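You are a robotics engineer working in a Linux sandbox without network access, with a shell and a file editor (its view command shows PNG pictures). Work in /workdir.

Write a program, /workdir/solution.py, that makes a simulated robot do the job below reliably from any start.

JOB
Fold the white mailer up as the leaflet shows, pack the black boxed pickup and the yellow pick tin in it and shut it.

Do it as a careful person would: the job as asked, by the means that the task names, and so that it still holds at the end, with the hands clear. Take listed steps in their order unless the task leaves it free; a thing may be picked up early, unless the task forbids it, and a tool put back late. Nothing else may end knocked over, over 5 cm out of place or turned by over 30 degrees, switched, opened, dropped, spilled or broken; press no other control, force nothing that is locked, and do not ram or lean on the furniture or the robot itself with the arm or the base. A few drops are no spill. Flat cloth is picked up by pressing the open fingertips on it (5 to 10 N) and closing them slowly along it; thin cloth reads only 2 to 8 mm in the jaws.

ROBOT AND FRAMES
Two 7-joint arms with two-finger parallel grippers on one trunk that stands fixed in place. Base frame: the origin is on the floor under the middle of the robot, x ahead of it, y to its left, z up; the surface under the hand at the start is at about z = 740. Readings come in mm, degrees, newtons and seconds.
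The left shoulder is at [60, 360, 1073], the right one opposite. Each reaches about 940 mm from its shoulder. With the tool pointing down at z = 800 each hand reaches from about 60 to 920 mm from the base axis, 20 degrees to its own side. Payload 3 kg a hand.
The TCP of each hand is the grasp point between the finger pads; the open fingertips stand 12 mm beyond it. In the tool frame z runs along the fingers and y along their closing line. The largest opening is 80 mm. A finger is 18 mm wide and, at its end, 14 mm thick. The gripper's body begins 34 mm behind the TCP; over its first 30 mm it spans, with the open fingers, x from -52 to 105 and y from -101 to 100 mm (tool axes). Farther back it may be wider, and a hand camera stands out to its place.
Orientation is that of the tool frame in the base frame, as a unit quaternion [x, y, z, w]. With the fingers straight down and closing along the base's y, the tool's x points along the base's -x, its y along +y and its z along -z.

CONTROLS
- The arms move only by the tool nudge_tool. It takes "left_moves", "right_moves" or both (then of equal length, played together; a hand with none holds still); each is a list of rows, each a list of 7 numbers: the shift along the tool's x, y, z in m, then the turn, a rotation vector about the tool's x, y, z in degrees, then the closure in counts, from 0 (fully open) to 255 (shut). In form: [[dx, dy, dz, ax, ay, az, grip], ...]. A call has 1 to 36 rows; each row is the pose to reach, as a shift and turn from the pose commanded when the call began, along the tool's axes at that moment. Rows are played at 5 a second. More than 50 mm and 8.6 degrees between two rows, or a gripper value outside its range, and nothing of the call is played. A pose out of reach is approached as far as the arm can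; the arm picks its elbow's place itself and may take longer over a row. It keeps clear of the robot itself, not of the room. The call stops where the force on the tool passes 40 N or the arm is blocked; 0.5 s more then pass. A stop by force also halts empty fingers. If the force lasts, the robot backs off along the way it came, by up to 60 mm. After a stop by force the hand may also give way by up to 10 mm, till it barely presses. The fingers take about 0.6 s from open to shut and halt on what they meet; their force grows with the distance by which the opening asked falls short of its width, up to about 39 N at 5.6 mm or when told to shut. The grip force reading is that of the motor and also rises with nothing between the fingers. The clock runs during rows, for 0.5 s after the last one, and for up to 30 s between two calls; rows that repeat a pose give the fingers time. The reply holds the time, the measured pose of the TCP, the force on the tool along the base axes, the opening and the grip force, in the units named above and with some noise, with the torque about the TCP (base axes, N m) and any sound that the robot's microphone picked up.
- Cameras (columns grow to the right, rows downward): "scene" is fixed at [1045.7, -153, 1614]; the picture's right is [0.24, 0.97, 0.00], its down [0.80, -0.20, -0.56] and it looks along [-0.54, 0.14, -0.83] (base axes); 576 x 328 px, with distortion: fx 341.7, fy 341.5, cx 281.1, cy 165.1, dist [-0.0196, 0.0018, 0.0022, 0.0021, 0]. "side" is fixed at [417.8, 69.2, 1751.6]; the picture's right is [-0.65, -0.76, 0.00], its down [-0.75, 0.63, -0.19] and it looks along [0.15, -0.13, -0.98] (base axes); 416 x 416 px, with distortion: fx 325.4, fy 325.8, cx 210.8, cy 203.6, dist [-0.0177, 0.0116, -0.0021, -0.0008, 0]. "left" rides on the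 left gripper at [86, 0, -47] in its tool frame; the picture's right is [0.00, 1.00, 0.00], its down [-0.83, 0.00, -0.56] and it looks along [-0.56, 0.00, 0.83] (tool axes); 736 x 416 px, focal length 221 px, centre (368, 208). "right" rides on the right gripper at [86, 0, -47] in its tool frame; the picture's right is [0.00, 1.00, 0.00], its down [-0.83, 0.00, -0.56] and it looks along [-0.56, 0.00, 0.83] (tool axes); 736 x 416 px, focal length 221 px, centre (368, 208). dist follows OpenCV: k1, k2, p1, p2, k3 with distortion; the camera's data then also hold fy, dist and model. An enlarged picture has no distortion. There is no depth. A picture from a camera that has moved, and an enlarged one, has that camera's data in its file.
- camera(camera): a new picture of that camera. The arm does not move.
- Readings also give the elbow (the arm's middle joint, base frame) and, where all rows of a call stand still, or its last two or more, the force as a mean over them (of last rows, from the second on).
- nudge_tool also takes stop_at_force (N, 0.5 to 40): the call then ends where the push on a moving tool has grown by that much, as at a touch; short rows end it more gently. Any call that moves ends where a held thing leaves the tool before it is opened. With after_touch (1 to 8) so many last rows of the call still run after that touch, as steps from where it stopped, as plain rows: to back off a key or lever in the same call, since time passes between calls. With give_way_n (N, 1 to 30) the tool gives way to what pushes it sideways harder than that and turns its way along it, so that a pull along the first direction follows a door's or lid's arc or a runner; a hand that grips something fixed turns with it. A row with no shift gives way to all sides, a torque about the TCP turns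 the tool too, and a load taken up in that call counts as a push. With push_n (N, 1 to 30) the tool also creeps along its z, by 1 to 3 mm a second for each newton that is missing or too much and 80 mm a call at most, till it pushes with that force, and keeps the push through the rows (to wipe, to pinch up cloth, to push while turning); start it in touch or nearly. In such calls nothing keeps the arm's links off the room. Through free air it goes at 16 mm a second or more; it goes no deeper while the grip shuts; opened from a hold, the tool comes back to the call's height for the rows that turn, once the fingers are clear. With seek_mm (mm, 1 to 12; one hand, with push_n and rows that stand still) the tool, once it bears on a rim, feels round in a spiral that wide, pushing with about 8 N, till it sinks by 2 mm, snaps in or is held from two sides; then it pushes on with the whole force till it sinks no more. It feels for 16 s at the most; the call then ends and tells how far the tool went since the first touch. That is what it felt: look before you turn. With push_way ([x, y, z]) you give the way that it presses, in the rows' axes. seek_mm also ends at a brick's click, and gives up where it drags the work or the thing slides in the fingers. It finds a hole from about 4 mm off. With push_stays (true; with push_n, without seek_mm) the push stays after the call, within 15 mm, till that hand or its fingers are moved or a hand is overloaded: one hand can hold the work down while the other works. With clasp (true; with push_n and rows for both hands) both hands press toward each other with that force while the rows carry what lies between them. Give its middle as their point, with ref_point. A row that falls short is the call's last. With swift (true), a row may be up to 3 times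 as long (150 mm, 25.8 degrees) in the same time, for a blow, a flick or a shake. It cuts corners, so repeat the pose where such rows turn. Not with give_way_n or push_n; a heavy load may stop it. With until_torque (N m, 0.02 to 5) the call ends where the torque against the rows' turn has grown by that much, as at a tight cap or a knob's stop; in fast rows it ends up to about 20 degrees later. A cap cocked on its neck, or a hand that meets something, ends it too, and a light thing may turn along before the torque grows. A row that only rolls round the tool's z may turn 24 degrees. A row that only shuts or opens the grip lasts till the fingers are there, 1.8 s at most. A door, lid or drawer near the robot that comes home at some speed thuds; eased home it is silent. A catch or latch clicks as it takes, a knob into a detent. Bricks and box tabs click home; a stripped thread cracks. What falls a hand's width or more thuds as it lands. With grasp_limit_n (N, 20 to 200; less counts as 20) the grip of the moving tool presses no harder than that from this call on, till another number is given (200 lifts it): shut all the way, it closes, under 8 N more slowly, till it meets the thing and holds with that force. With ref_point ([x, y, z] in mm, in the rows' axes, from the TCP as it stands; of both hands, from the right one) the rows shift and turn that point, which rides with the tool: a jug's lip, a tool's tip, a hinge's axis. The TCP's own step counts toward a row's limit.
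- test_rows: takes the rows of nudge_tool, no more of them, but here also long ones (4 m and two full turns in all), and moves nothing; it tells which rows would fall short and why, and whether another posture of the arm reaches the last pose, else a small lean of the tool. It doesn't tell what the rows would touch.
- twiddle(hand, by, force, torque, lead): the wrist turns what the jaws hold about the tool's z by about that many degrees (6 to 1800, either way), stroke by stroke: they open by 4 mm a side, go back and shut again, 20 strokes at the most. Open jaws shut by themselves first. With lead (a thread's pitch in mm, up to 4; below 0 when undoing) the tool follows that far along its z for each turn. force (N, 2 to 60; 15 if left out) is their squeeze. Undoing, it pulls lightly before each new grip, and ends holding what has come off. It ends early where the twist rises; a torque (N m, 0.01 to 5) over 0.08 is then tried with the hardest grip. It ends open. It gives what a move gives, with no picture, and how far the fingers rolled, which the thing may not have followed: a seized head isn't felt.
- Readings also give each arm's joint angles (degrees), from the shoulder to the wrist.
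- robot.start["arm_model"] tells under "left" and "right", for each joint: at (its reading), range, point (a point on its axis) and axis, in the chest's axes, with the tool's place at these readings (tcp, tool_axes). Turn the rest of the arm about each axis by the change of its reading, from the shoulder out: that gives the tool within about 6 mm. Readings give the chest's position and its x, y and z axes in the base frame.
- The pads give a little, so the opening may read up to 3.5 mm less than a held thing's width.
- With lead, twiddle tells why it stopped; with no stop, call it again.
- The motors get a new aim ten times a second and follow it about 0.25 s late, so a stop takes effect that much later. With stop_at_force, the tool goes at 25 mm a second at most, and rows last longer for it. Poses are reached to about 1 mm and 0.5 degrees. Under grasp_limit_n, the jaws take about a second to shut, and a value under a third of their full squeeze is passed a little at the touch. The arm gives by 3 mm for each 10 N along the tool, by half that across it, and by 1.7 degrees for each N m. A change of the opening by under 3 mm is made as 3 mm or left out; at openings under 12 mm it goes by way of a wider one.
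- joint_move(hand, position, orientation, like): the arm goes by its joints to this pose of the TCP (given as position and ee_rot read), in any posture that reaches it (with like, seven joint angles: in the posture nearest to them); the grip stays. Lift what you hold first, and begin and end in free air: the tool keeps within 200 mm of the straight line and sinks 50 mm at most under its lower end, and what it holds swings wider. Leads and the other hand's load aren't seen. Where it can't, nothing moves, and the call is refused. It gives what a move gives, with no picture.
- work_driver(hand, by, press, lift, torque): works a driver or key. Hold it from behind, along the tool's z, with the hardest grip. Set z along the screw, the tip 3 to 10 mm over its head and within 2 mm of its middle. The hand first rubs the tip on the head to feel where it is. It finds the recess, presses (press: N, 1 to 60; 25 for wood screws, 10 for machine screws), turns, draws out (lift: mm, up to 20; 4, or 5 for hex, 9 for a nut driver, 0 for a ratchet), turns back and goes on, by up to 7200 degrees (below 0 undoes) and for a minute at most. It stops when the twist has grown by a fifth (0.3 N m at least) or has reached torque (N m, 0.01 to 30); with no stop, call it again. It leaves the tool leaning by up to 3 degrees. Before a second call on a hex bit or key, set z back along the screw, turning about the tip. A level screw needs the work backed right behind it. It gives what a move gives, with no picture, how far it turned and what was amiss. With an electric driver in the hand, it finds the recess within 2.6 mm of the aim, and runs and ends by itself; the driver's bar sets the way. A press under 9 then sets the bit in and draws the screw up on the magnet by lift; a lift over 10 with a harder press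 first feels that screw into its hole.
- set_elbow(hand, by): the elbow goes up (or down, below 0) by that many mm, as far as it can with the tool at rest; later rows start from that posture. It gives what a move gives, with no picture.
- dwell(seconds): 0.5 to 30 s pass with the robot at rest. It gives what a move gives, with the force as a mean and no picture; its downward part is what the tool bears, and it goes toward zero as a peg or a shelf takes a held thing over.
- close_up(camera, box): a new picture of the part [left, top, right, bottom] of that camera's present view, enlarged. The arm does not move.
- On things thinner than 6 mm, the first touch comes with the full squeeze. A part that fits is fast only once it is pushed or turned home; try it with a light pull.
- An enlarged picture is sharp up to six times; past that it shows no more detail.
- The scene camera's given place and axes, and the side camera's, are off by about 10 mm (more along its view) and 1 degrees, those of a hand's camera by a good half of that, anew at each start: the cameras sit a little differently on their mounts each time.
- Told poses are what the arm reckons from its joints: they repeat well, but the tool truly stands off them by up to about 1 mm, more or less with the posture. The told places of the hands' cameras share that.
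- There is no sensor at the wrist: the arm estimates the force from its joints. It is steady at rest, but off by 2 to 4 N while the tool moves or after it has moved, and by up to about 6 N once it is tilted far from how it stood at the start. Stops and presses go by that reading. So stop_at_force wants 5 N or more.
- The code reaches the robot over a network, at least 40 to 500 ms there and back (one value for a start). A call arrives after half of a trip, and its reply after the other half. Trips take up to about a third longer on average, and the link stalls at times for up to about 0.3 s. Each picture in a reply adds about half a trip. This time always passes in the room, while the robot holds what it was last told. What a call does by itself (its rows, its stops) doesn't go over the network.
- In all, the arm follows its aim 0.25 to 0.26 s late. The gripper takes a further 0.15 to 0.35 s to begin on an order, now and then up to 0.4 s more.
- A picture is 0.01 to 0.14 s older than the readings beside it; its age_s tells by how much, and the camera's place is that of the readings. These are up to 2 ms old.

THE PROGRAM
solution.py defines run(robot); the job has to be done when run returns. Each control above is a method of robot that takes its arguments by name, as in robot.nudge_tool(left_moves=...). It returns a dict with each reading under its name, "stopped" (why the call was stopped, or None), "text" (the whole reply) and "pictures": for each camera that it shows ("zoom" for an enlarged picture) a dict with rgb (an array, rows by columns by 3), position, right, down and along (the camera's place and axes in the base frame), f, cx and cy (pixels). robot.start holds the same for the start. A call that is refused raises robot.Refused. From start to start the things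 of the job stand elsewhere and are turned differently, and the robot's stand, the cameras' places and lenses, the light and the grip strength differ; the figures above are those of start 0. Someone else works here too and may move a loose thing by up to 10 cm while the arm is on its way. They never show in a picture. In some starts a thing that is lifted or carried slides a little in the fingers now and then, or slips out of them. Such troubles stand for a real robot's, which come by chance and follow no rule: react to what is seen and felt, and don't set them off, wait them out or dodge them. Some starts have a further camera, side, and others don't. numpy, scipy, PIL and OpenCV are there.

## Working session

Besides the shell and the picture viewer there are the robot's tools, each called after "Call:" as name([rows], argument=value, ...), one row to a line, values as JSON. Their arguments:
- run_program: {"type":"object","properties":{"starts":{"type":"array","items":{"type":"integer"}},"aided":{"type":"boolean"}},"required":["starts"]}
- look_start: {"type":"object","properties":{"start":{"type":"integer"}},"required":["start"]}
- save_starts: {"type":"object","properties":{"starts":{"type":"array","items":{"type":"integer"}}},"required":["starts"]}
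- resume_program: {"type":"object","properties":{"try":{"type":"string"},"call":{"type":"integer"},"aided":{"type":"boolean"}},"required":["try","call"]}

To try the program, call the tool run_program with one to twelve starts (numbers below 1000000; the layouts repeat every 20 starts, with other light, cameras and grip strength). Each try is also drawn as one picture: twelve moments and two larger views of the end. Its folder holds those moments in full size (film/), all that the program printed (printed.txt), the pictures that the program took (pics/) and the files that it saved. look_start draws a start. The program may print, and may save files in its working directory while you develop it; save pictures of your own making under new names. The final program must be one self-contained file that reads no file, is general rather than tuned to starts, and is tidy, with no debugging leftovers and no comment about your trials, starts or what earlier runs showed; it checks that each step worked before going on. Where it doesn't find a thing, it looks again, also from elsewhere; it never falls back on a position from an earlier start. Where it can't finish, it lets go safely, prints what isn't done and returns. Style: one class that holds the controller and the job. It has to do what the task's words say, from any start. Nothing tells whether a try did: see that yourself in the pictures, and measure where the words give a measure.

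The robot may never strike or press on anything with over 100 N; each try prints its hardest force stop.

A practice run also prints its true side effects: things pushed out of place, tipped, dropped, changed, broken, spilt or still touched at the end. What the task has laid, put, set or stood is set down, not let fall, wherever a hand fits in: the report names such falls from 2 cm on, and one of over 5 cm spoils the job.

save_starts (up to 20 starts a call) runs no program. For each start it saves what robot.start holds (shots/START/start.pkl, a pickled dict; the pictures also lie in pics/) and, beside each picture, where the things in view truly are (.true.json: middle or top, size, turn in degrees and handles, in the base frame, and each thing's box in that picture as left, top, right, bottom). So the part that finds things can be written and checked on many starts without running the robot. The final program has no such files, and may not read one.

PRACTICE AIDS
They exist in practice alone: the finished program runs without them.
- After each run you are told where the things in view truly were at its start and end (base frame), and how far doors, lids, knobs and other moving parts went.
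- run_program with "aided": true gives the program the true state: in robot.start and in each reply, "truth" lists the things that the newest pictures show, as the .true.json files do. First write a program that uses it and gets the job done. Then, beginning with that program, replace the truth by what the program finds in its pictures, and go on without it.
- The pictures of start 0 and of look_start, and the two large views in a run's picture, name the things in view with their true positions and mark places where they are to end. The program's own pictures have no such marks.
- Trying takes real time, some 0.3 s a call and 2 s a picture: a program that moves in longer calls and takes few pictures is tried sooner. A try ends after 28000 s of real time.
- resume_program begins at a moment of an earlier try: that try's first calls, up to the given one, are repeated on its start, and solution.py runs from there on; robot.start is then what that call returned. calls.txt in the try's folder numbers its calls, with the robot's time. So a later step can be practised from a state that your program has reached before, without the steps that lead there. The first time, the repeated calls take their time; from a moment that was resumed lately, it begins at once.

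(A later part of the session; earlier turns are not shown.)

```bash
cd /workdir; cat dev/lib.py
```

```text
import numpy as np, cv2, time, pickle
from scipy.spatial.transform import Rotation as Rot
from scipy.optimize import least_squares
np.set_printoptions(precision=1,suppress=True,linewidth=160)
DRY=False; UP=np.array([0,0,1.]); TH=2.7; I=np.interp
H=('left','right'); OTHER={'left':'right','right':'left'}; SIDE={'left':-1,'right':1}; HANDOF={-1:'left',1:'right'}
def V(u,v,w=0): return np.array([u,v,w],float)
def unit(v): return np.asarray(v,float)/np.linalg.norm(v)
def cross(a,b): return np.array([a[1]*b[2]-a[2]*b[1],a[2]*b[0]-a[0]*b[2],a[0]*b[1]-a[1]*b[0]])
def sin(a): return np.sin(np.radians(a))
def cos(a): return np.cos(np.radians(a))
def rot(ax,deg): return cv2.Rodrigues(unit(ax)*np.radians(deg))[0]
def rotvec(R): return Rot.from_matrix(R).as_rotvec(degrees=True)
def lean(toward,deg): return rot(cross(UP,toward),deg)
def aim(x): return np.column_stack([unit(x),cross(-UP,unit(x)),-UP])
def counts(width): return float(np.clip(255*(1-width/80),0,255))
def corner(R,d,width=0):
    "point of the fingertips (tool axes) that leads along d"
    k=R.T@d; return np.array([8.7*np.clip(k[0]*30,-1,1),(13.5+width/2)*np.clip(k[1]*30,-1,1),11.6])
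class Arm:
    def __init__(s,side):
        s.side=side; y=360.*side
        s.pt=np.array([[60,y,1073],[60,y,1073],[60,y,1389],[142.5,y,1389],[60,y,1773],[60,y,1773],[-28,y,1880.]])
        s.ax=np.array([[0,0,-side],[0,1,0]]*3+[[0,0,-side]],float)
        s.tcp=np.array([-28,y,1980.]); s.rng=np.array([[-164,164],[-99,99],[-164,164],[6,174],[-164,164],[-33,179],[-209,119.]])
        L=np.linspace
        s.balls=[(3,L([142.5,y,1389],[60,y,1480],3),60),(4,L([60,y,1480],[60,y,1560],3),55),(4,L([60,y-side*60,1600],[60,y-side*85,1773],6),45),
                 (5,L([60,y,1773],[-28,y,1773],3),52),(5,L([-28,y,1735],[-28,y,1800],2),45),(6,L([-28,y,1830],[-28,y,1870],2),45)]
        s.rad=np.concatenate([[r]*len(p) for i,p,r in s.balls]); s.fore=np.concatenate([[i<5]*len(p) for i,p,r in s.balls])
    def fk(s,q,balls=False):
        R=np.eye(3); t=np.zeros(3); P=[]; A=[]; T=[]
        for pt,ax,a in zip(s.pt,s.ax,np.radians(q)):
            Ri=cv2.Rodrigues(ax*a)[0]; P.append(R@pt+t); A.append(R@ax); t=t+R@(pt-Ri@pt); R=R@Ri; T.append((R,t))
        if balls: return R@s.tcp+t,R,np.vstack([p@T[i][0].T+T[i][1] for i,p,r in s.balls])
        return R@s.tcp+t,R,np.array(P),np.array(A)
    def swivel(s,P):
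        d=unit(P[4]-P[0]); e=P[3]-P[0]; up=unit(UP-d*d[2]); out=cross(up,d)*s.side
        return np.degrees(np.arctan2(e@out,e@up))
    def step(s,q,p1,R1):
        for _ in range(3):
            p,R,P,A=s.fk(q); J=np.vstack([np.cross(A,p-P).T/1000,A.T*0.3])
            e=np.r_[(p1-p)/1000,0.3*cv2.Rodrigues(R1@R.T)[0].ravel()]
            if np.abs(e).max()<2e-4: break
            q=q+np.degrees(J.T@np.linalg.solve(J@J.T+1e-5*np.eye(6),e))
        return q
    def slack(s,q): return np.minimum(q-s.rng[:,0],s.rng[:,1]-q).min()
    def postures(s,p,R):
        "postures that reach a pose, from elbow up to elbow far out"
        az=np.degrees(np.arctan2(p[1]-s.pt[0,1],p[0]-60)); out=[]
        x0=s.pt[0]+V(500*cos(az),500*sin(az),-200); q=np.array([-az*s.side,20,0,125,0,35,0.]); a=s.fk(q)[:2]
        psi=np.degrees(np.arctan2(-R[1,0],-R[0,0])); q[6]=((psi-az)*s.side+225)%360-225; a=s.fk(q)[:2]
        for x in blend(a,(p,R),between(a,(p,R),80,20)): q=s.step(q,*x)
        q0=s.step(q,p,R)
        if np.linalg.norm(s.fk(q0)[0]-p)>2: return []
        for way in(1,-1):
            q=q0; prev=None
            for i in range(26):
                x,_,P,A=s.fk(q); sw=s.swivel(P); k=q.copy(); k[6]=(k[6]+225)%360-225
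                if not -30<sw<80 and i: break
                if s.slack(k)>3 and -30<sw<80 and (not out or min(np.abs(k-o).max() for o,_ in out)>9): out.append((k,sw))
                n=np.linalg.svd(np.vstack([np.cross(A,x-P).T/1000,A.T]))[2][-1]
                n*=np.sign(n@prev) if prev is not None else way*np.sign(n[0]); prev=n; q=s.step(q+14*n,p,R)
        return out
    def ik(s,p,R,swivel=10,margin=4):
        def f(q):
            x,Q,P,_=s.fk(q)
            return np.r_[x-p,4*rotvec(Q@R.T),0.03*(s.swivel(P)-swivel)]
        lo,hi=s.rng[:,0]+margin,s.rng[:,1]-margin
        az=np.degrees(np.arctan2(p[1]-s.pt[0,1],p[0]-60)); psi=np.degrees(np.arctan2(-R[1,0],-R[0,0]))
        q7=((psi-az)*s.side+225)%360-225; best=None
        for j5,j7 in((0,q7),(-50,q7+50),(50,q7-50),(-50,q7+410),(50,q7-410)):
            q=np.array([-az*s.side-swivel,25,swivel,135,j5,35,j7])
            r=least_squares(f,np.clip(q,lo+1,hi-1),bounds=(lo,hi),max_nfev=40,xtol=1e-4,ftol=1e-4)
            e=np.linalg.norm(r.fun[:6]); c=e*20+abs(r.fun[6])/0.03+0.3*abs(r.x[4])+2*np.maximum(0,25-np.minimum(r.x-lo,hi-r.x)).sum()
            if best is None or c<best[0]: best=(c,r.x,e)
            if c<25: break
        return best[1:]
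ARM={'left':Arm(1),'right':Arm(-1)}
HAND=np.array([[-20,20,-103,103,-100,-34],[-32,32,-100,100,-112,-85],[-53,-20,-18,18,-82,-42],[72,112,-15,15,-82,-46],[20,72,-10,10,-95,-70],[-40,40,-40,40,-260,-100],[-25,25,40,90,-155,-115]],float)
def boxes(width):
    w=width/2
    return np.vstack([HAND,[[-10,10,w,w+22,-34,-10],[-10,10,-w-22,-w,-34,-10],[-8.7,8.7,w,w+13.5,-10,11.6],[-8.7,8.7,-w-13.5,-w,-10,11.6]]])
_pts={}
def boxpts(width):
    if round(width) not in _pts:
        out=[]
        for b in boxes(round(width)):
            g=np.stack(np.meshgrid(*[np.linspace(b[2*i],b[2*i+1],max(2,int((b[2*i+1]-b[2*i])/16)+1)) for i in range(3)],indexing='ij'),-1).reshape(-1,3)
            out.append(g[(np.isclose(g,b[::2])|np.isclose(g,b[1::2])).sum(1)>=2])
        _pts[round(width)]=np.vstack(out)
    return _pts[round(width)]
def sdf(B,X):
    d=np.maximum(B[:,::2]-X[:,None],X[:,None]-B[:,1::2])
    return (np.linalg.norm(np.maximum(d,0),axis=2)+np.minimum(d.max(2),0)).min(1)
def gaps(q,width):
    "hand to hand, forearm to the other arm"
    F={h:ARM[h].fk(q[h],True) for h in H}; hh=fa=200
    if np.linalg.norm(F['left'][0]-F['right'][0])>520: return hh,fa
    for h in H:
        o=OTHER[h]; p,R,S=F[h]; po,Ro,So=F[o]; A=ARM[h]
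        hh=min(hh,sdf(boxes(width[o]),(boxpts(width[h])@R.T+p-po)@Ro).min())
        fa=min(fa,(sdf(HAND[:5],(S[A.fore]-po)@Ro)-A.rad[A.fore]).min()+10,(np.linalg.norm(S[A.fore][:,None]-So,axis=2)-A.rad[A.fore][:,None]-A.rad).min())
    return hh,fa
def follow(h,poses):
    "each posture at the first pose, carried through the others"
    A=ARM[h]; out=[]
    for q,sw in A.postures(*poses[0][:2]):
        qs=[q]; ok=True
        for a,b in zip(poses,poses[1:]):
            for x in blend(a,b,between(a,b,60,15)): q=A.step(q,*x)
            qs.append(q); ok&=np.linalg.norm(A.fk(q)[0]-b[0])<2
        if ok: out.append((min(A.slack(k) for k in qs),sw,qs,[A.fk(k,True) for k in qs]))
    return out
def fore(a,b):
    A=ARM['left']; m=999
    for (p,R,S),(po,Ro,So) in((a,b),(b,a)):
        m=min(m,(sdf(HAND[:5],(S[A.fore]-po)@Ro)-A.rad[A.fore]).min()+10,(np.linalg.norm(S[A.fore][:,None]-So,axis=2)-A.rad[A.fore][:,None]-A.rad).min())
    return m
def rate(option,others):
    slack,sw,qs,F=option; gap=min(fore(x,others[i if len(others)==len(F) else -1]) for i,x in enumerate(F))
    return min(gap-25,3*(slack-4),45)-0.1*abs(sw-20)
def mirror(poly,su=1,sv=1): return [(su*u,sv*v) for u,v in poly]
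def both(half): return half+mirror(half[::-1],-1)
def bothv(half): return half+mirror(half[::-1],1,-1)
EAR=[(85,57),(130.5,57),(134.5,61),(134.5,96),(110,109),(85,111)]
PANELS={'base':(None,0,V(0,0),both([(88,-54),(88,54)])),
 'FW':('base',54,V(0,-1),both([(0,-102),(7.4,-105.1),(10.5,-112.5),(85.2,-112.5),(85.2,-54)])),
 'BW':('base',54,V(0,1),both([(85.2,54),(85.2,113)])),
 'lid':('BW',113,V(0,1),both([(77.4,113),(77.4,217)])),
 'TF':('lid',217,V(0,1),both([(72.3,217),(72.3,245),(69,257.5),(59.8,266.7),(47.3,270)]))}
for sg,c in((-1,'L'),(1,'R')):
    e=V(sg,0)
    PANELS.update({c+'FE':('FW',85,e,mirror(EAR,sg,-1)),c+'BE':('BW',85,e,mirror(EAR,sg)),
     c+'LW':('lid',77.4,e,mirror([(77.4,114),(88,116),(100,125),(110,135),(126.5,158),(126.5,193),(77.4,210)],sg)),
     c+'OW':('base',88,e,mirror(bothv([(88,55.3),(147.3,55.3)]),sg)),c+'WT':(c+'OW',147.3,e,mirror(bothv([(147.3,51.3),(154.3,51.3)]),sg)),
     c+'IW':(c+'WT',154.3,e,mirror(bothv([(154.3,51.3),(210.7,48.3)]),sg))})
def frames(angle):
    T={'base':(np.eye(3),np.zeros(3))}
    for k,(par,d,e,poly) in PANELS.items():
        if par: R,t=T[par]; M=rot(cross(e,UP),angle.get(k,0)); o=d*e+UP*TH/2; T[k]=(R@M,t+R@(o-M@o))
    return T
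def fill(poly,step=9):
    P=np.array(poly,float); out=[np.linspace(a,b,int(np.linalg.norm(b-a)/step*1.5)+2)[:-1] for a,b in zip(P,np.roll(P,-1,0))]
    g=np.stack(np.meshgrid(*[np.arange(P[:,i].min()+step/2,P[:,i].max(),step*1.5) for i in(0,1)]),-1).reshape(-1,2)
    out.append(g[[cv2.pointPolygonTest(P.astype(np.float32),tuple(x),False)>0 for x in g]].reshape(-1,2))
    X=np.vstack(out); return np.c_[X,np.full(len(X),TH/2)]
DOTS={k:fill(v[3]) for k,v in PANELS.items()}
def cloud(angle,skip=()):
    T=frames(angle); return np.vstack([DOTS[k]@T[k][0].T+T[k][1] for k in PANELS if k not in skip])
def between(a,b,step=45,astep=8):
    rv=rotvec(a[1].T@b[1]); return int(max(1,np.ceil(np.linalg.norm(b[0]-a[0])/step-1e-6),np.ceil(np.linalg.norm(rv)/astep-1e-6)))
def blend(a,b,n):
    rv=np.radians(rotvec(a[1].T@b[1]))
    return [(a[0]+(b[0]-a[0])*f,a[1]@cv2.Rodrigues(rv*f)[0]) for f in np.arange(1,n+1)/n]
class Rig:
    soft=False; stops=0
    def __init__(s,robot):
        s.r=robot; s.T={}; s.angle={}; s.take(robot.start)
        if 'left_position' not in s.last: s.take(robot.dwell(seconds=0.5))
        s.cmd={h:s.pose(h) for h in H}; s.grip={h:counts(s.last[h+'_width']) if s.last[h+'_width']>4 else 255 for h in H}; s.held=set()
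    def take(s,r):
        s.last={**getattr(s,'last',{}),**r}
        for t in r.get('truth',[]):
            k=t['name'].replace('white mailer ',''); s.T[k]=t
            if 'now' in t: s.angle[''.join(w[0] for w in k.split()).upper() if k!='lid' else k]=t['now']
        return r
    def pose(s,h): return np.array(s.last[h+'_position'],float),Rot.from_quat(s.last[h+'_ee_rot']).as_matrix()
    def F(s,h): return np.array(s.last[h+'_force'])
    def Q(s,h): return np.array(s.last[h+'_joint angles'],float)
    def q(s,h): return '%s sw=%.0f'%(s.Q(h).round(),ARM[h].swivel(ARM[h].fk(s.Q(h))[2]))
    def width(s): return {h:80*(1-s.grip[h]/255) for h in H}
    def an(s): return ' '.join('%s=%.0f'%(k,v) if abs(v)>10 else '%s=%.1f'%(k,v) for k,v in sorted(s.angle.items()) if abs(v)>0.45)
    def play(s,step=45,astep=8,left=None,right=None,**kw):
        W={h:w for h,w in(('left',left),('right',right)) if w}; P={h:[] for h in W}; at={h:s.cmd[h] for h in W}
        for i in range(len(next(iter(W.values())))):
            to={h:(np.array(w[i][0],float),at[h][1] if w[i][1] is None else w[i][1]) for h,w in W.items()}
            n=max(between(at[h],to[h],step,astep) for h in W)
            for h,w in W.items():
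                if len(w[i])>2 and w[i][2] is not None: s.grip[h]=w[i][2]
                P[h]+=[(*x,s.grip[h]) for x in blend(at[h],to[h],n)]
            at=to
        N=len(P[h]); k=0; q={h:s.Q(h) for h in H}; worst=np.array([200.,200,200])
        for i in range(N):
            for h in P: q[h]=ARM[h].step(q[h],*P[h][i][:2])
            if i%2==0 or i==N-1: worst=np.minimum(worst,[*gaps(q,s.width()),min(ARM[h].slack(q[h]) for h in P)])
        if (worst<[5,25,3]).any(): print('TIGHT hands %.0f forearm %.0f joints %.0f'%tuple(worst),*[(h,s.Rb.T@(P[h][-1][0]-s.c)) for h in P])
        if worst[0]<-3 and not DRY: raise RuntimeError('hands would collide')
        while k<N:
            args={}; m=min(36,N-k)
            for h in P:
                for j in range(m):
                    if np.linalg.norm(rotvec(s.cmd[h][1].T@P[h][k+j][1]))>150: m=j; break
            for h in P:
                p0,R0=s.cmd[h]
                args[h+'_moves']=[[*map(float,R0.T@(p-p0)/1000),*map(float,rotvec(R0.T@R)),g] for p,R,g in P[h][k:k+m]]
            s.take(s.r.nudge_tool(**args,**kw)); k+=m
            short=[l for l in s.last['text'].split('\n') if 'out of reach' in l]
            if short: print('SHORT',short[0][-90:],s.q('left'),s.q('right')); raise RuntimeError('short')
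            why=s.last['stopped']
            if why and 'as much as was asked' not in why:
                s.soft or print('STOP',why[:110])
                s.stops+=1
                if not kw.get('stop_at_force') and not s.soft: raise RuntimeError('stop')
            for h in P: s.cmd[h]=s.pose(h) if why or 'push_n' in kw else P[h][k-1][:2]
            if why: break
        return s.last
    def mv(s,h,way,**kw): return s.play(**{h:way},**kw)
    def pic(s,name,cam,box=None):
        if DRY: return
        r=s.take(s.r.close_up(camera=cam,box=box) if box else s.r.camera(camera=cam))
        pic=r['pictures']['zoom' if box else cam]
        if name: cv2.imwrite(name+'.png',pic['rgb'][:,:,::-1])
        return pic
    def zoom(s,name,cam='scene',at=V(0,20,50),half=170):
        if DRY: return
        p=s.pic(None,cam); d=s.c+s.Rb@at-p['position']; z=d@p['along']; x,y,r=p['cx']+p['f']*(d@p['right'])/z,p['cy']+p['f']*(d@p['down'])/z,p['f']*half/z
        hh,ww=p['rgb'].shape[:2]
        return s.pic(name,cam,[int(max(0,x-r*1.3)),int(max(0,y-r)),int(min(ww,x+r*1.3)),int(min(hh,y+r))])
    def setbox(s):
        if DRY and hasattr(s,'c'): return
        t=s.T['white mailer']; i=s.T.get('inside'); s.c=np.array([*t['centre'][:2],740.]); s.Rb=rot(UP,t['yaw'])
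        A=[(k,t) for k,t in s.T.items() if 'pivot' in t]
    def W(s,pt,R,off=(0,0,11.6),grip=None):
        R=s.Rb@R; return (s.c+s.Rb@np.asarray(pt,float)-R@np.array(off,float),R,grip)
    def loc(s,h,off=(0,0,11.6)):
        p,R=s.pose(h); return s.Rb.T@(p+R@np.array(off,float)-s.c)
    def log(s,t,h,off=(0,0,11.6)):
        if DRY: return
        m=s.T['white mailer']; o=OTHER[h]
        print(t,s.loc(h,off),'F',s.Rb.T@s.F(h),s.an(),'| H%.0f'%s.F(o)[2],'| d',(s.Rb.T@(np.array(m['centre'])-s.c)).round(),m['yaw'],m['tilt'] or '')
    def station(s,h): return np.array([min(s.c[0]+150,620),s.c[1]-300*SIDE[h],860.])
    def route(s,h,q,width,away,back=False):
        "a clear way from posture q to the station; with back, one that also leads back to q"
        A=ARM[h]; p,R=A.fk(q)[:2]; st=s.station(h); X=cloud(s.angle)@s.Rb.T+s.c; X=X[X[:,2]>748]; B=boxes(width)
        Q={OTHER[h]:s.Q(OTHER[h])}; W={**s.width(),h:width}; best=None; a=p+s.Rb@away
        for rise in(90,45,150,230,300):
            for side in(V(0,0),V(0,-SIDE[h]*120),V(max(0,st[0]-a[0]),0),s.Rb@V(SIDE[h]*120,0),s.Rb@V(SIDE[h]*80,-80),s.Rb@V(SIDE[h]*200,0),s.Rb@V(SIDE[h]*300,0)):
                b=np.array([a[0],a[1],max(a[2],740+rise)]); c=b+side
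                way=[a,b,c,np.array([st[0],st[1],max(c[2],st[2])]),st]; k=q; cost=0
                path=[z for x,y in zip([p]+way,way) for z,_ in blend((x,R),(y,R),between((x,R),(y,R),30))]
                for z in path:
                    k=Q[h]=A.step(k,z,R); hh,fa=gaps(Q,W); far=np.clip(np.linalg.norm(z-p)/60,0,1)
                    card=sdf(B,(X-z)@R).min() if len(X) and z[2]<1000 else 99
                    cost=max(cost,far*-min(hh-10*far,fa-30,2*(A.slack(k)-4),card-8*far+2))
                    if best and cost>=best[0]: break
                else:
                    for e in(-1.5,1.5)*back:
                        j=k+e*np.array([1,0,-1,0,0,0,0])
                        for z in path[::-1]+[p]: j=A.step(j,z,R)
                        cost=max(cost,np.abs(j-q).max()-8)
                    if best is None or cost<best[0]: best=(cost,way,k)
                if best[0]<=0.5: return best
        if not back: print('ROUTE',h,'%.0f'%best[0],s.Rb.T@(p-s.c))
        return best
    def park(s,h,away=V(0,0)):
        if h in s.held: s.let(h)
        score,way,q=s.route(h,s.Q(h),s.width()[h],away); s.mv(h,[(x,None) for x in way])
    def enter(s,h,poses,**kw): return s.choose([(h,poses)],**kw)
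    def choose(s,ways,away=V(0,0),partner=()):
        "bring a hand to the first pose of one of the ways, in a posture that suits the rest and what the other hand does meanwhile"
        options=[]; jobs={}
        for i,(h,poses) in enumerate(ways):
            o=OTHER[h]
            if partner and o not in jobs: jobs[o]=[follow(o,x) for x in partner]
            for a in follow(h,poses):
                if partner: mark=min(max([rate(x,a[3][-1:]) for x in job],default=-99) for job in jobs[o])+0.3*min(3*(a[0]-4),45)-0.1*abs(a[1]-20)
                else: mark=rate(a,[ARM[o].fk(s.Q(o),True)])
                options.append((mark-0.01*abs(poses[0][0][1]+200*SIDE[h]),i,a))
        if not options: raise RuntimeError('no posture')
        best=None
        for mark,i,a in sorted(options,key=lambda x:-x[0])[:6]:
            if best and mark<best[0]: break
            h,poses=ways[i]; cost,way,q=s.route(h,a[2][0],80*(1-poses[0][2]/255),away,True)
            if best is None or mark-3*cost>best[0]: best=(mark-3*cost,i,a,way,q)
        mark,i,a,way,q=best; h,poses=ways[i]; p,R,g=poses[0]; print('enter',i,h,'mark %.0f slack %.0f sw %.0f'%(mark,a[0],a[1]))
        s.take(s.r.joint_move(hand=h,position=[float(x) for x in way[-1]],orientation=[float(x) for x in Rot.from_matrix(R).as_quat()],like=[float(x) for x in q]))
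        s.cmd[h]=(way[-1],R); s.mv(h,[(x,R,g) for x in way[-2::-1]+[p]])
        if np.abs(s.Q(h)-a[2][0]).max()>8: print('POSTURE',s.Q(h).round(),a[2][0].round())
        return i
    def home(s):
        for h in H:
            p,R=s.cmd[h]
            if p[2]>950: s.mv(h,[(s.station(h)+UP*(p[2]-860),R),(s.station(h),R)])
            else: s.park(h)
    def hold(s,h,n=15,rows=3,way=-UP):
        R=s.cmd[h][1]
        s.take(s.r.nudge_tool(**{h+'_moves':[[0,0,0,0,0,0,s.grip[h]]]*rows},push_n=n,push_stays=True,push_way=[float(x) for x in R.T@unit(way)]))
        s.cmd[h]=s.pose(h); s.held.add(h)
    def let(s,h,up=14):
        p,R=s.cmd[h]; s.mv(h,[(p+up*UP,R)]*3,step=5); s.cmd[h]=s.pose(h); s.held.discard(h)
def print(*a):
    with open('log.txt','a') as f: f.write(' '.join(str(x) for x in a)+'\n')
```

```bash
cd /workdir; cat dev/ops.py; cat dev/mk.sh; cat dev/pr.sh; cat dev/dry.py; cat dev/cam.py
```

```text
class O(Rig):
    probe=()
    def press(s,h,pt,R,width,n=13,enter=True,**kw):
        off=V(0,0,11.6); g=counts(width)
        if enter: s.enter(h,[s.W(pt+10*UP,R,off,g)],**kw)
        else: s.mv(h,[s.W(pt+10*UP,R,off,g)])
        s.mv(h,[s.W(pt-2*UP,R,off,g)],step=1.4,stop_at_force=6)
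        s.hold(h,n); s.log('press',h,off)
    def things(s):
        return [(np.array([*s.T[k]['centre'][:2],740.]),rot(UP,s.T[k]['yaw']),np.array(d)) for k,d in(('black boxed pickup',[[-44,44,-20,20,-9,9.]]),('yellow pick tin',[[-23,23,-23,23,-9,9.]])) if k in s.T]
    def drag(s,way,n=8):
        "slide the blank through poses (middle, turn), a hand on each side flap"
        P={}
        for h in H:
            g=SIDE[h]; ways=[(h,[(c+Rb@V(170*g,0,TH+11.6+8*(i==0)),Rb@aim(x),255) for i,(c,Rb) in enumerate(way)]) for x in(V(g,0),V(0,1),V(0,-1))]
            P[h]=ways[s.choose(ways)][1]
            s.mv(h,[(P[h][0][0]-10*UP,*P[h][0][1:])],step=1.4,stop_at_force=5)
            dz=(s.pose(h)[0][2]-P[h][1][0][2])*UP; P[h]=[(p+dz,R,g) for p,R,g in P[h][1:]+P[h][-1:]]
        s.play(**P,step=6,astep=3,push_n=n)
        s.c,s.Rb=way[-1]; s.log('drag',h)
        s.play(**{h:[(s.cmd[h][0]+14*UP,None)]*3 for h in H},step=5)
        for h in H: s.cmd[h]=s.pose(h); s.park(h)
    def square(s,dx=0):
        X=cloud({}); yaw0=np.degrees(np.arctan2(s.Rb[1,0],s.Rb[0,0])); near=(X@s.Rb.T)[:,0].min()+s.c[0]; far=(X@s.Rb.T)[:,0].max()+s.c[0]; best=None
        for y in np.arange(-200,121,10.):
            for bend in(1,0.5,2):
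                way=[]; gap=[]
                for t in np.linspace(0,1,7):
                    R=rot(UP,yaw0+(-90-yaw0)*t); Y=X@R.T
                    c=V(min(near+dx*t-Y[:,0].min(),far+max(dx,0)*t-Y[:,0].max()),s.c[1]+(y-s.c[1])*t**bend,740); way.append((c,R))
                    gap.append(min([sdf(B,(Y+c-p)@Q).min() for p,Q,B in s.things()],default=99))
                mark=min(min(gap[1:])+30,gap[-1],60)-0.1*abs(y+20)-0.02*abs(y-s.c[1])-abs(bend-1)
                if best is None or mark>best[0]: best=(mark,way,gap)
        print('square',best[1][-1][0],np.array(best[2]).round(),'near %.0f far %.0f'%(near,far))
        s.drag(best[1])
    def curl(s,key,o,e,L,turn,d=12,press=21,want=5):
        "one finger holds the card at the crease through o, the other raises the flap of length L"
        W1=L+d-13; W0=W1+10; W2=W1-3.8; off=lambda w:V(0,-sg*(w/2+13.5),11.6); a0=-np.degrees(2.3/W1); a1=a0+1.7*press*W1/2000
        T=lambda pt,phi,w,g=None:s.W(pt+13.5*sin(max(0,-phi))*UP,lean(-e,phi)@aim(sg*cross(UP,e)),off(w),counts(g or w))
        P0=o-(d+5.5)*e+TH*UP; ways=[]
        for sg in(1,-1): ways+=[(h,[T(P0+8*UP,0,W0),T(P0,turn,W0)]) for h in H]
        i=s.choose(ways); h=ways[i][0]; sg=(1,-1)[i//2]; s.soft=True
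        for attempt in range(6):
            P=P0.copy(); s.mv(h,[T(P+8*UP,0,W0)]*2); f0=s.F(h)[2]; n0=s.stops; a=4
            s.mv(h,[T(P-2*UP,0,W0)],step=1.4,stop_at_force=5)
            P[2]=s.loc(h,off(W0))[2]; P1=P+5*e
            s.mv(h,[T(P-1*UP,a0*.8,W0)]*2+[T(P-1*UP,a0*.8,W0,W1)]*5,step=2)
            s.mv(h,[T(P1-5*UP,a1,W1)]*3,step=1.5); P1=P1-5*np.clip(press/max(s.F(h)[2]-f0,1),0.8,2.2)*UP; P2=P1+1.9*e; w1=s.last[h+'_width']
            s.mv(h,[T(P1,a1,W1)]*2+[T(P1,a1,W1,W2)]*5,step=1.5); g=s.last[h+'_grip_force']; t='g%.0f dw%.1f F%.0f'%(g,w1-s.last[h+'_width'],s.F(h)[2]-f0)
            if s.stops==n0 and (g>=7 or DRY):
                s.mv(h,[T(P2,2,W2)],astep=1.3)
                for x in s.probe:
                    if s.stops>n0: t+=' !'; break
                    s.mv(h,[T(P2,x,W2)],astep=2.5); F=s.Rb.T@s.F(h); t+=' %d:%.1f/%.0f/%.0f,%.0f/%.1f'%(x,s.angle.get(key,0),s.last[h+'_grip_force'],F@e,F[2],s.loc(h,V(0,sg*s.last[h+'_width']/2,11.6))[2]-P[2]+TH-L*sin(s.angle.get(key,0))); a=x*.45
                    if s.angle.get(key,0)<2: break
                if s.stops==n0 and not s.probe: s.mv(h,[T(P2,turn,W2)]*2,astep=2.5); a=turn*.45; t+=' top %s g%.0f'%(s.an(),s.last[h+'_grip_force'])
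            P2[2]=P[2]
            if s.stops==n0: s.mv(h,[T(P2-3*UP,a,W2)],step=2.5,astep=3)
            s.mv(h,[T(P2+3*UP,a,W2)]+[T(P2+3*UP,a,W2,W2+10)]*4+[T(P2+22*UP,a,W2,W2+10)],step=4,astep=3)
            s.pic(None,'scene'); s.setbox(); s.expect(**{key:10}); print('curl',key,t,'stops',s.stops-n0,'rest',s.angle.get(key))
            if s.angle.get(key,0)>=want: break
        s.soft=False; s.park(h)
    def curls(s):
        s.curl('TF',V(0,217),V(0,1),53,26)
        s.curl('FW',V(40,-54),V(0,-1),58.5,26)
        for g,c in((-1,'L'),(1,'R')): s.curl(c+'IW',V(154.3*g,0),V(g,0),56.4,31,4.5,19)
    def arc(s,Q,n,o,R0,a,over,tilt=0,push=0):
        "shut fingers against the flap (crease through o, outward n, edge point Q) turned by a"
        M=rot(cross(n,UP),a); hinge=o+UP*TH/2; E=hinge+M@(Q-hinge); d=M@n
        R=lean(n,tilt)@R0; off=corner(R0,-n); half=8.7 if abs(off[0])>1 else 13.5
        f=-R[:,2]; out=I(a,[15,60],[1,0])*d-I(a,[15,60],[0,1])*(M@UP)
        pt=E-over*(f if a<90-tilt else d)-push*unit(out)
        pt=pt+f*max(0,2.2+2*half*sin(max(tilt,0))-pt[2])
        return s.W(pt,R,off,255)
    def sweep(s,h,f,stops,a0,L,off):
        for a in stops:
            s.mv(h,[f(x) for x in np.linspace(a0,a,int(abs(a-a0)*np.pi/180*L/(4 if a0<20 else 8))+2)[1:]]+[f(a)]*2); a0=a
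            s.log('arc%d'%a,h,off)
    def expect(s,**a):
        if DRY: s.angle.update(a)
    def point(s,key,u,v,w=0): R,t=frames(s.angle)[key]; return R@V(u,v,w)+t
    def b2(b,g):
        n=V(0,1); o=V(0,54); R0=aim(-n); Q=b.point('TF',-30*g,270)
        return lambda a,out=0:b.arc(Q,n,o,R0,a,I(a,[0,100,140],[20,20,24]),I(a,[100,140],[0,10]),I(a,[0,5,15,30,60],[2,3,5,6,0])-out)
    def f2(b,g):
        n=V(0,-1); o=V(0,-54); R0=aim(V(g,0)); Q=V(-62*g,-112.5)
        return lambda a,out=0:b.arc(Q,n,o,R0,a,I(a,[12,30,70,110,165],[11,12,9,11,12]),I(a,[12,25,45,90,130],[0,12,15,5,18]),2-out)
    def side_hold(b,hh):
        g=SIDE[hh]; f=b.b2(-g)
        b.press(hh,V(188*g,0,TH),aim(V(g,0)),68,n=15,partner=[[f(a) for a in(0,60,100,145)],[b.f2(-g)(a) for a in(12,90,140)]])
    def back2(b,hh):
        h=OTHER[hh]; g=SIDE[h]; off=corner(aim(V(0,-1)),V(0,-1)); f=b.b2(g)
        b.enter(h,[f(0,7)]+[f(a) for a in(60,100,145)])
        b.mv(h,[f(0)]*2,step=2); b.log('in',h,off)
        b.sweep(h,f,[5,15,45,90,120,140,148],0,160,off)
        b.sweep(h,f,[110,62],145,60,off); b.expect(BW=70)
        b.park(h,away=V(0,10,30))
    def front2(b,hh):
        h=OTHER[hh]; g=SIDE[h]; n=V(0,-1); off=corner(aim(V(g,0)),-n); f=b.f2(g); a0=b.angle['FW']
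        b.enter(h,[f(a0,7)]+[f(a) for a in(90,140)])
        b.mv(h,[f(a0)]*2,step=2); b.log('in',h,off)
        b.sweep(h,f,[20,30,48,90,130,50],a0,58,off)
        b.sweep(h,f,[130],50,58,off); b.take(b.r.dwell(seconds=10)); b.sweep(h,f,[50],130,58,off)
        b.sweep(h,f,[140,50,148,50],50,58,off); b.expect(FW=75)
        b.park(h,away=V(0,-10))
#!/bin/bash
cd /workdir; cat dev/lib.py dev/ops.py - > solution.py; python3 -m py_compile solution.py
#!/bin/bash
# usage: pr.sh [n runs] [width]
for d in $(ls -d /workdir/runs/* | tail -${1:-1}); do echo "== $d"; cut -c1-${2:-200} $d/log.txt; done
"fake robot: python3 dev/dry.py [starts]; runs solution.py kinematically"
import sys,os,pickle,json,glob,numpy as np
os.chdir('/workdir'); G={}; exec(open('solution.py').read(),G); G['DRY']=True; Rot=G['Rot']; ARM=G['ARM']
class Fake:
    dry=True
    def __init__(s,n):
        d=pickle.load(open(f'shots/{n}/start.pkl','rb')); s.q={h:np.array(d[h+'_joint angles']) for h in ARM}; s.w={h:80 for h in ARM}; s.t=0; s.n=0
        s.cmd={h:ARM[h].fk(s.q[h])[:2] for h in ARM}
        s.start={**s.read(),'truth':[t for f in glob.glob(f'shots/{n}/pics/*.true.json') for t in json.load(open(f))['things']]}
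    def read(s):
        r={'time':s.t,'stopped':None,'text':''}; s.n+=1
        for h in ARM:
            p,R=ARM[h].fk(s.q[h])[:2]; r.update({h+'_position':p,h+'_ee_rot':Rot.from_matrix(R).as_quat(),h+'_force':[0,0,0],h+'_width':s.w[h],h+'_joint angles':s.q[h],h+'_grip_force':0})
        return r
    def nudge_tool(s,**kw):
        for h in ARM:
            p0,R0=s.cmd[h]
            for r in kw.get(h+'_moves',[]):
                s.cmd[h]=(p0+R0@np.array(r[:3])*1000,R0@Rot.from_rotvec(r[3:6],degrees=True).as_matrix()); s.q[h]=ARM[h].step(s.q[h],*s.cmd[h]); s.w[h]=80*(1-r[6]/255); s.t+=.2
        s.t+=.7; return s.read()
    def joint_move(s,hand,position,orientation,like):
        s.cmd[hand]=(np.array(position),Rot.from_quat(orientation).as_matrix()); s.q[hand]=ARM[hand].step(np.array(like),*s.cmd[hand]); s.t+=4; return s.read()
    def dwell(s,seconds): return s.read()
for n in map(int,sys.argv[1:] or range(20)):
    out=[]; G['print']=lambda *a:out.append(' '.join(str(x) for x in a)); f=Fake(n)
    try: G['run'](f)
    except RuntimeError as e: out.append('FAIL %s'%e)
    if 'Q' in os.environ: out=[x for x in out if x.split()[0].isupper() or 'mark -' in x or x.startswith(os.environ['Q'])]
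    print(n,'t=%.0f calls=%d'%(f.t,f.n),*['\n   '+x[:150] for x in out[:int(os.environ.get('N',8))]],len(out))
import numpy as np,cv2
def proj(pic,X):
    d=X-pic['position']; z=d@pic['along']; z=np.where(z>1,z,np.nan)
    x=(d@pic['right'])/z; y=(d@pic['down'])/z
    if 'dist' in pic:
        k1,k2,p1,p2,k3=pic['dist']; r=np.minimum(x*x+y*y,4); g=1+k1*r+k2*r*r+k3*r**3
        x,y=x*g+2*p1*x*y+p2*(r+2*x*x),y*g+p1*(r+2*y*y)+2*p2*x*y
    return np.stack([pic['cx']+pic['f']*x,pic['cy']+pic.get('fy',pic['f'])*y],-1)
def plan(pic,X):
    q=np.nan_to_num(proj(pic,X),nan=-10).astype(np.float32)
    return cv2.remap(pic['rgb'],q[...,0]-.5,q[...,1]-.5,cv2.INTER_LINEAR)
```

View /workdir/start0/pics/000_scene.png

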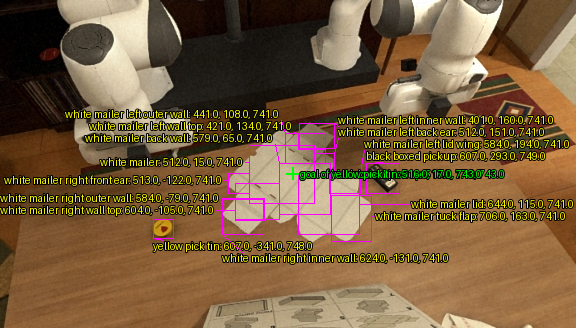

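```bash
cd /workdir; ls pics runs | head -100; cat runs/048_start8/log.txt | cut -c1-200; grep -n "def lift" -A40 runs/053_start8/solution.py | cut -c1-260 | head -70
```

```text
pics:

runs:
002_start14
003_start8
004_start1
005_start1
006_start1
007_start1
008_start1
009_start1
010_start1
011_start1
012_start1
013_start1
014_start17
015_start1
016_start1
017_start1
018_start8
019_start8
020_start1
021_start1
022_start1
023_start1
024_start1
025_start1
026_start1
027_start9
028_start9
029_start9
030_start1
031_start1
032_start1
033_start1
034_start1
035_start1
036_start1
037_start17
037_start21
037_start6
038_start9
039_start1
040_start1
041_start1
042_start1
043_start1
044_start1
045_start1
046_start8
047_start8
048_start8
049_start8
050_start8
051_start1
052_start1
053_start8
054_start19
054_start8
055_start8
056_start19
057_start19
058_start19
059_start6
060_start6
061_start1
061_start6
# front1
enter left mark 44 slack 46 sw 22
press [-47.7   3.2   3.7] F [-3.8  0.4 19.2]  | H [-0. -1.  2.] | d [0. 0. 1.] -94.0 
enter right mark 31 slack 14 sw 24
  jm dev 60 low 810 [ -3.  11.   0. 141.  -0.  28.  -2.] [-73.  32.  67. 137. -49.  40. -55.]
low w0=1.8 [  47.7 -118.6    1.9] F [-0.3  0.1  0.2]  | H [-4.  1. 19.] | d [0. 0. 1.] -94.0 
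edge 0.8 [  47.9 -114.4    2. ] F [0.3 0.6 1.1]  | H [-4.  1. 19.] | d [0. 0. 1.] -94.0 
in [  47.9 -113.7    1.8] F [-0.2 -5.1  4.3]  | H [-3.  1. 19.] | d [0. 0. 1.] -94.0 
roll [  48.2 -113.7    2.9] F [ 0.5 -3.1  0.4] FW=2.8 | H [-3.  1. 19.] | d [1. 0. 1.] -94.0 
switch [  48.5 -113.2    3. ] F [ 2.3 -4.1 -0.4] FW=2.8 | H [-3.  1. 18.] | d [1. 0. 1.] -94.0 
walk [  49.  -112.9    3.6] F [ 0.2 -1.1  0. ] FW=4.7 | H [-2.  1. 19.] | d [1. 0. 1.] -93.0 
arc12 [  49.1 -110.5    8.5] F [ 2.  -4.5 -0.1] FW=9.4 | H [-2.  1. 19.] | d [1. 0. 1.] -93.0 
arc18 [  49.2 -109.5   13.8] F [ 0.1 -5.7 -0.9] FW=15 | H [-2.  2. 19.] | d [1. 1. 1.] -93.0 
arc30 [  49.2 -104.9   25.6] F [ 1.3 -6.3  0.5] FW=27 | H [-2.  2. 19.] | d [1. 1. 1.] -93.0 
arc48 [ 49.  -94.4  39.7] F [ 1.3 -8.7  4.9] FW=44 | H [-1.  2. 18.] | d [1. 1. 1.] -93.0 
arc15 [  48.8 -116.5    9. ] F [ 0.5 -0.7  1.2] FW=19 | H [-2.  2. 19.] | d [1. 1. 1.] -93.0 
# back1
enter right mark 44 slack 40 sw 26
low w0=1.4 [ 98.5 209.4   1.1] F [ 0.8 -1.1  1. ] FW=19 | H [-3.  0. 19.] | d [1. 1. 1.] -93.0 
edge 1.0 [ 98.1 205.6   1.5] F [ 2.1 -0.6  0.7] FW=19 | H [-4. -1. 20.] | d [1. 0. 1.] -93.0 
in [ 97.5 205.3   1.3] F [3.7 3.5 1.3] FW=19 | H [-4. -1. 20.] | d [1. 0. 1.] -93.0 
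roll [ 97.7 205.    4. ] F [3.1 4.7 1.5] BW=1.0 FW=19 RLW=-2.7 lid=1.5 | H [-4. -1. 20.] | d [1. 0. 1.] -94.0 
switch [ 97.9 204.8   3.7] F [2.1 3.2 0.5] BW=0.6 FW=19 RLW=-1.1 lid=1.2 | H [-4. -1. 20.] | d [1. 0. 1.] -94.0 
walk [ 97.9 204.4   3.6] F [ 1.7  4.3 -0.1] FW=19 RLW=4.0 lid=0.9 | H [-4. -2. 21.] | d [ 1. -1.  1.] -94.0 
arc3 [ 97.9 204.1   5.8] F [ 0.5  2.3 -0.1] BW=0.9 FW=19 RLW=4.1 lid=1.2 | H [-4. -2. 21.] | d [ 1. -1.  1.] -94.0 
arc5 [ 95.4 201.9   9.7] F [-0.9 -0.9  0.9] FW=19 RLW=0.9 | H [-4. -1. 21.] | d [ 1. -1.  1.] -94.0 
arc8 [ 95.3 200.5  17.7] F [-1.  -0.4  1.4] FW=19 RLW=0.9 | H [-4. -1. 20.] | d [ 1. -1.  1.] -94.0 
arc15 [ 95.8 197.1  35.3] F [-0.8  0.3  1.2] FW=19 RLW=0.9 | H [-4. -1. 20.] | d [ 1. -1.  1.] -94.0 
arc30 [ 96.7 183.3  71.5] F [0.2 1.1 0.2] FW=19 RLW=0.9 | H [-4. -1. 20.] | d [ 1. -1.  1.] -94.0 
arc44 [ 97.5 162.2  99.3] F [ 0.5 -0.2  0.8] FW=19 RLW=0.9 | H [-4. -1. 20.] | d [ 1. -1.  1.] -94.0 
arc10 [ 99.1 209.   20.1] F [-0.7 -0.1  0.2] FW=19 RLW=0.9 | H [-5. -1. 21.] | d [ 1. -1.  1.] -94.0 
# side_hold
enter left mark 58 slack 31 sw 24
press [-188.3   -0.4    3.5] F [-5.6 -3.  21.2] FW=19 RLW=0.9 | H [-1.  0. -0.] | d [ 1. -1.  2.] -94.0 
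# back2
enter right mark 45 slack 20 sw 22
arc30 [-10.5 242.1  92.2] F [-0.6 -0.7  1.2] FW=19 RLW=0.9 | H [-6. -3. 21.] | d [ 1. -1.  2.] -94.0 
arc45 [-10.2 208.  136.3] F [0.4 0.3 0.3] FW=19 RLW=0.9 | H [-6. -3. 21.] | d [ 1. -1.  2.] -94.0 
arc60 [-10.2 163.7 169.1] F [-0.4  0.2  0.1] FW=19 RLW=0.9 | H [-5. -3. 21.] | d [ 1. -1.  2.] -94.0 
arc90 [-10.5  55.7 196.2] F [ 0.3 -1.4  2.2] FW=19 RLW=0.9 | H [-5. -3. 21.] | d [ 1. -1.  2.] -94.0 
arc120 [-10.8 -39.  167.1] F [-0.2 -1.6  0.5] FW=19 RLW=0.9 | H [-5. -3. 21.] | d [ 1. -1.  2.] -94.0 
arc145 [-10.2 -97.2 109.1] F [-1.3 -0.4  0.5] FW=19 RLW=0.9 | H [-5. -3. 20.] | d [ 1. -1.  2.] -94.0 
slide0.5 [-10.  -41.7  63.9] F [0.6 0.7 0.2] FW=19 RLW=0.9 | H [-6. -3. 21.] | d [ 1. -1.  2.] -94.0 
slide1.0 [-10.5  17.1  24.7] F [-0.5 -1.   0.7] FW=19 RLW=0.9 | H [-5. -3. 21.] | d [ 1. -1.  2.] -94.0 
slide1.6 [-10.6  14.7  13.6] F [ 0.9 -0.   0.4] FW=19 RLW=0.9 | H [-5. -3. 21.] | d [ 1. -1.  2.] -94.0 
slide2.0 [-10.3  15.    6.7] F [0.5 1.6 1.4] FW=19 RLW=0.9 | H [-5. -3. 21.] | d [ 1. -1.  2.] -94.0 
slide1.0 [-10.3  16.8  24.1] F [-0.2  0.1 -0.3] FW=19 RLW=0.9 | H [-6. -3. 22.] | d [ 1. -1.  2.] -94.0 
slide0.0 [-10.1 -97.1 108.5] F [-1.   0.3  0.3] FW=19 RLW=0.9 | H [-5. -3. 20.] | d [ 1. -1.  2.] -94.0 
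arc110 [-10.   -9.6 182.7] F [-0.1 -0.5  0.1] FW=19 RLW=0.9 | H [-5. -3. 21.] | d [ 1. -1.  2.] -94.0 
arc70 [-10.1 129.6 184.6] F [ 0.   0.8 -0.2] FW=19 RLW=0.9 | H [-5. -3. 21.] | d [ 1. -1.  2.] -94.0 
# front2
enter right mark 45 slack 29 sw 17
arc35 [ -65.6 -104.1   23.6] F [ 1.2 -6.2  2.2] FW=31 RLW=0.9 | H [-5. -1. 20.] | d [1. 1. 2.] -93.0 
arc48 [-65.5 -94.9  33.8] F [ 2.  -8.4  3.9] FW=44 RLW=0.9 | H [-4.  0. 20.] | d [1. 2. 2.] -93.0 
arc60 [-65.7 -84.9  42. ] F [ 3.2 -8.4  7.5] FW=56 RLW=0.9 | H [-4.  0. 20.] | d [1. 3. 2.] -93.0 
arc90 [-66.9 -53.9  47.7] F [-1.9 -4.3  3.4] FW=91 LBE=0.7 LLW=0.5 RLW=0.9 | H [-4.  0. 21.] | d [1. 3. 2.] -93.0 
arc120 [-67.  -31.3  41.6] F [ 0.  -1.6  5.4] FW=120 LBE=0.7 LLW=0.5 RLW=0.9 | H [-4.  0. 20.] | d [1. 3. 1.] -93.0 
arc150 [-66.9 -17.9  29. ] F [ 2.  -6.1 16.8] FW=142 LBE=0.7 LFE=-8.8 LLW=0.5 RFE=-8.8 RLW=0.9 | H [-4.  0. 20.] | d [1. 3. 1.] -93.0 
arc165 [-67.2 -14.7  24.5] F [ 5.7 -5.6 33.4] FW=148 LBE=0.7 LFE=-23 LLW=0.5 RFE=-23 RLW=0.9 | H [-4.  1. 20.] | d [1. 3. 1.] -93.0 
STOP stopped in row 2 (right hand): the force on the tool passed its limit at 40 N (the readings are from after the
303:    def liftpose(s,n,R0,pt,yaw=0,roll=0):
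304-        off=corner(R0,-n); half=13.5 if abs(off[0])>1 else 8.7
305-        return s.W(pt+n*half*sin(abs(yaw))+UP*half*sin(abs(roll)),rot(UP,yaw)@rot(-n,roll)@R0,off,255)
306:    def lift(s,h,Q,n,R0,sg,then,cycles=3,push=2,**kw):
307-        "walk the edge at Q (outward normal n) up the side of the shut fingers"
308-        off=corner(R0,-n); half=13.5 if abs(off[0])>1 else 8.7
309-        T=lambda pt,yaw=0,roll=0:s.liftpose(n,R0,pt,yaw*sg,roll*sg)
310-        roll=np.degrees(np.arcsin(2.4/half))
311-        s.enter(h,[T(Q-10*n+12*UP),T(Q,7,-roll),T(Q,-7,-roll),*then],**kw)
312-        s.mv(h,[T(Q-10*n-2*UP)],step=2,stop_at_force=6); w0=s.loc(h,off)[2]-TH+0.9
313-        s.mv(h,[T(Q-10*n+(w0+6)*UP),T(Q+5*n+(w0+6)*UP,7),T(Q+5*n+w0*UP,7)],step=5)
314-        s.mv(h,[T(Q-6*n+w0*UP,7)],step=1,stop_at_force=5)
315-        d=(s.loc(h,off)-Q)@n-half*sin(7)
316-        if DRY: d=0; w0=1
317-        Q=Q+d*n; s.log('w0 %.1f edge %.1f'%(w0,d),h,off)
318-        P=Q-push*n+w0*UP
319-        s.mv(h,[T(P,7),T(P,7)]); s.log('in',h,off)
320-        for i in range(cycles):
321-            s.mv(h,[T(P,7,-roll)]*2+[T(P,0,-roll),T(P,-7,-roll),T(P,-7,-roll),T(P,-7,0),T(P,-7,0),T(P,0),T(P,7),T(P,7)],astep=3.6); s.log('walk',h,off)
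322-        return Q,w0
323-    def arc(s,Q,n,o,e,R0,a,over,tilt=0,push=0,yaw=0,w0=0):
324-        "finger against the flap (crease through o, direction e, edge point Q) standing at angle a"
325-        M=rot(cross(e,UP),a); hinge=o+UP*TH/2; E=hinge+M@(Q-hinge); d=M@e
326-        R=lean(n,tilt)@R0; off=corner(R0,-n); half=13.5 if abs(off[0])>1 else 8.7
327-        f=-R[:,2]; inward=I(a,[15,60],[1,0])*(M@n)-I(a,[15,60],[0,1])*(M@UP)
328-        pt=E-over*(f if a<90-tilt else d)-push*unit(inward)+w0*UP+n*half*sin(abs(yaw))
329-        return s.W(pt,rot(UP,yaw)@R,off,255)
330-    def sweep(s,h,f,stops,a0,L,off):
331-        for a in stops:
332-            s.mv(h,[f(x) for x in np.linspace(a0,a,int(abs(a-a0)*np.pi/180*L/(3 if a0<20 else 8))+2)[1:]]+[f(a)]*2); a0=a
333-            s.log('arc%d'%a,h,off)
334-    def expect(s,**a):
335-        if DRY: s.angle.update(a)
336-    def b1(b,g,Q=None,w0=1):
337-        n=unit(V(17*g,49)); Q=V(95*g,203.9) if Q is None else Q
338-        return lambda a:b.arc(Q,n,V(0,54),V(0,1),aim(-n),a,10,0,I(a,[15,40],[2,1]),g*7,w0)
339-    def b2(b,g):
340-        n=V(0,1); o=V(0,54); R0=aim(-n); Q=V(-10*g,270)
341-        return lambda a:b.arc(Q,n,o,n,R0,a,I(a,[10,100,140],[20,20,24]),I(a,[100,140],[0,10]),I(a,[10,30],[-4,0]))
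342-    def f2(b,g):
343-        n=V(0,-1); o=V(0,-54); R0=aim(V(g,0)); Q=V(-66*g,-112.5)
344-        return lambda a:b.arc(Q,n,o,n,R0,a,I(a,[12,30,70,110,165],[11,12,9,11,12]),I(a,[20,45,90,130],[0,15,5,18]),I(a,[12,30],[-4,2]),0,1)
345-    def back1(b,hh):
346-        h=OTHER[hh]; g=SIDE[h]
```

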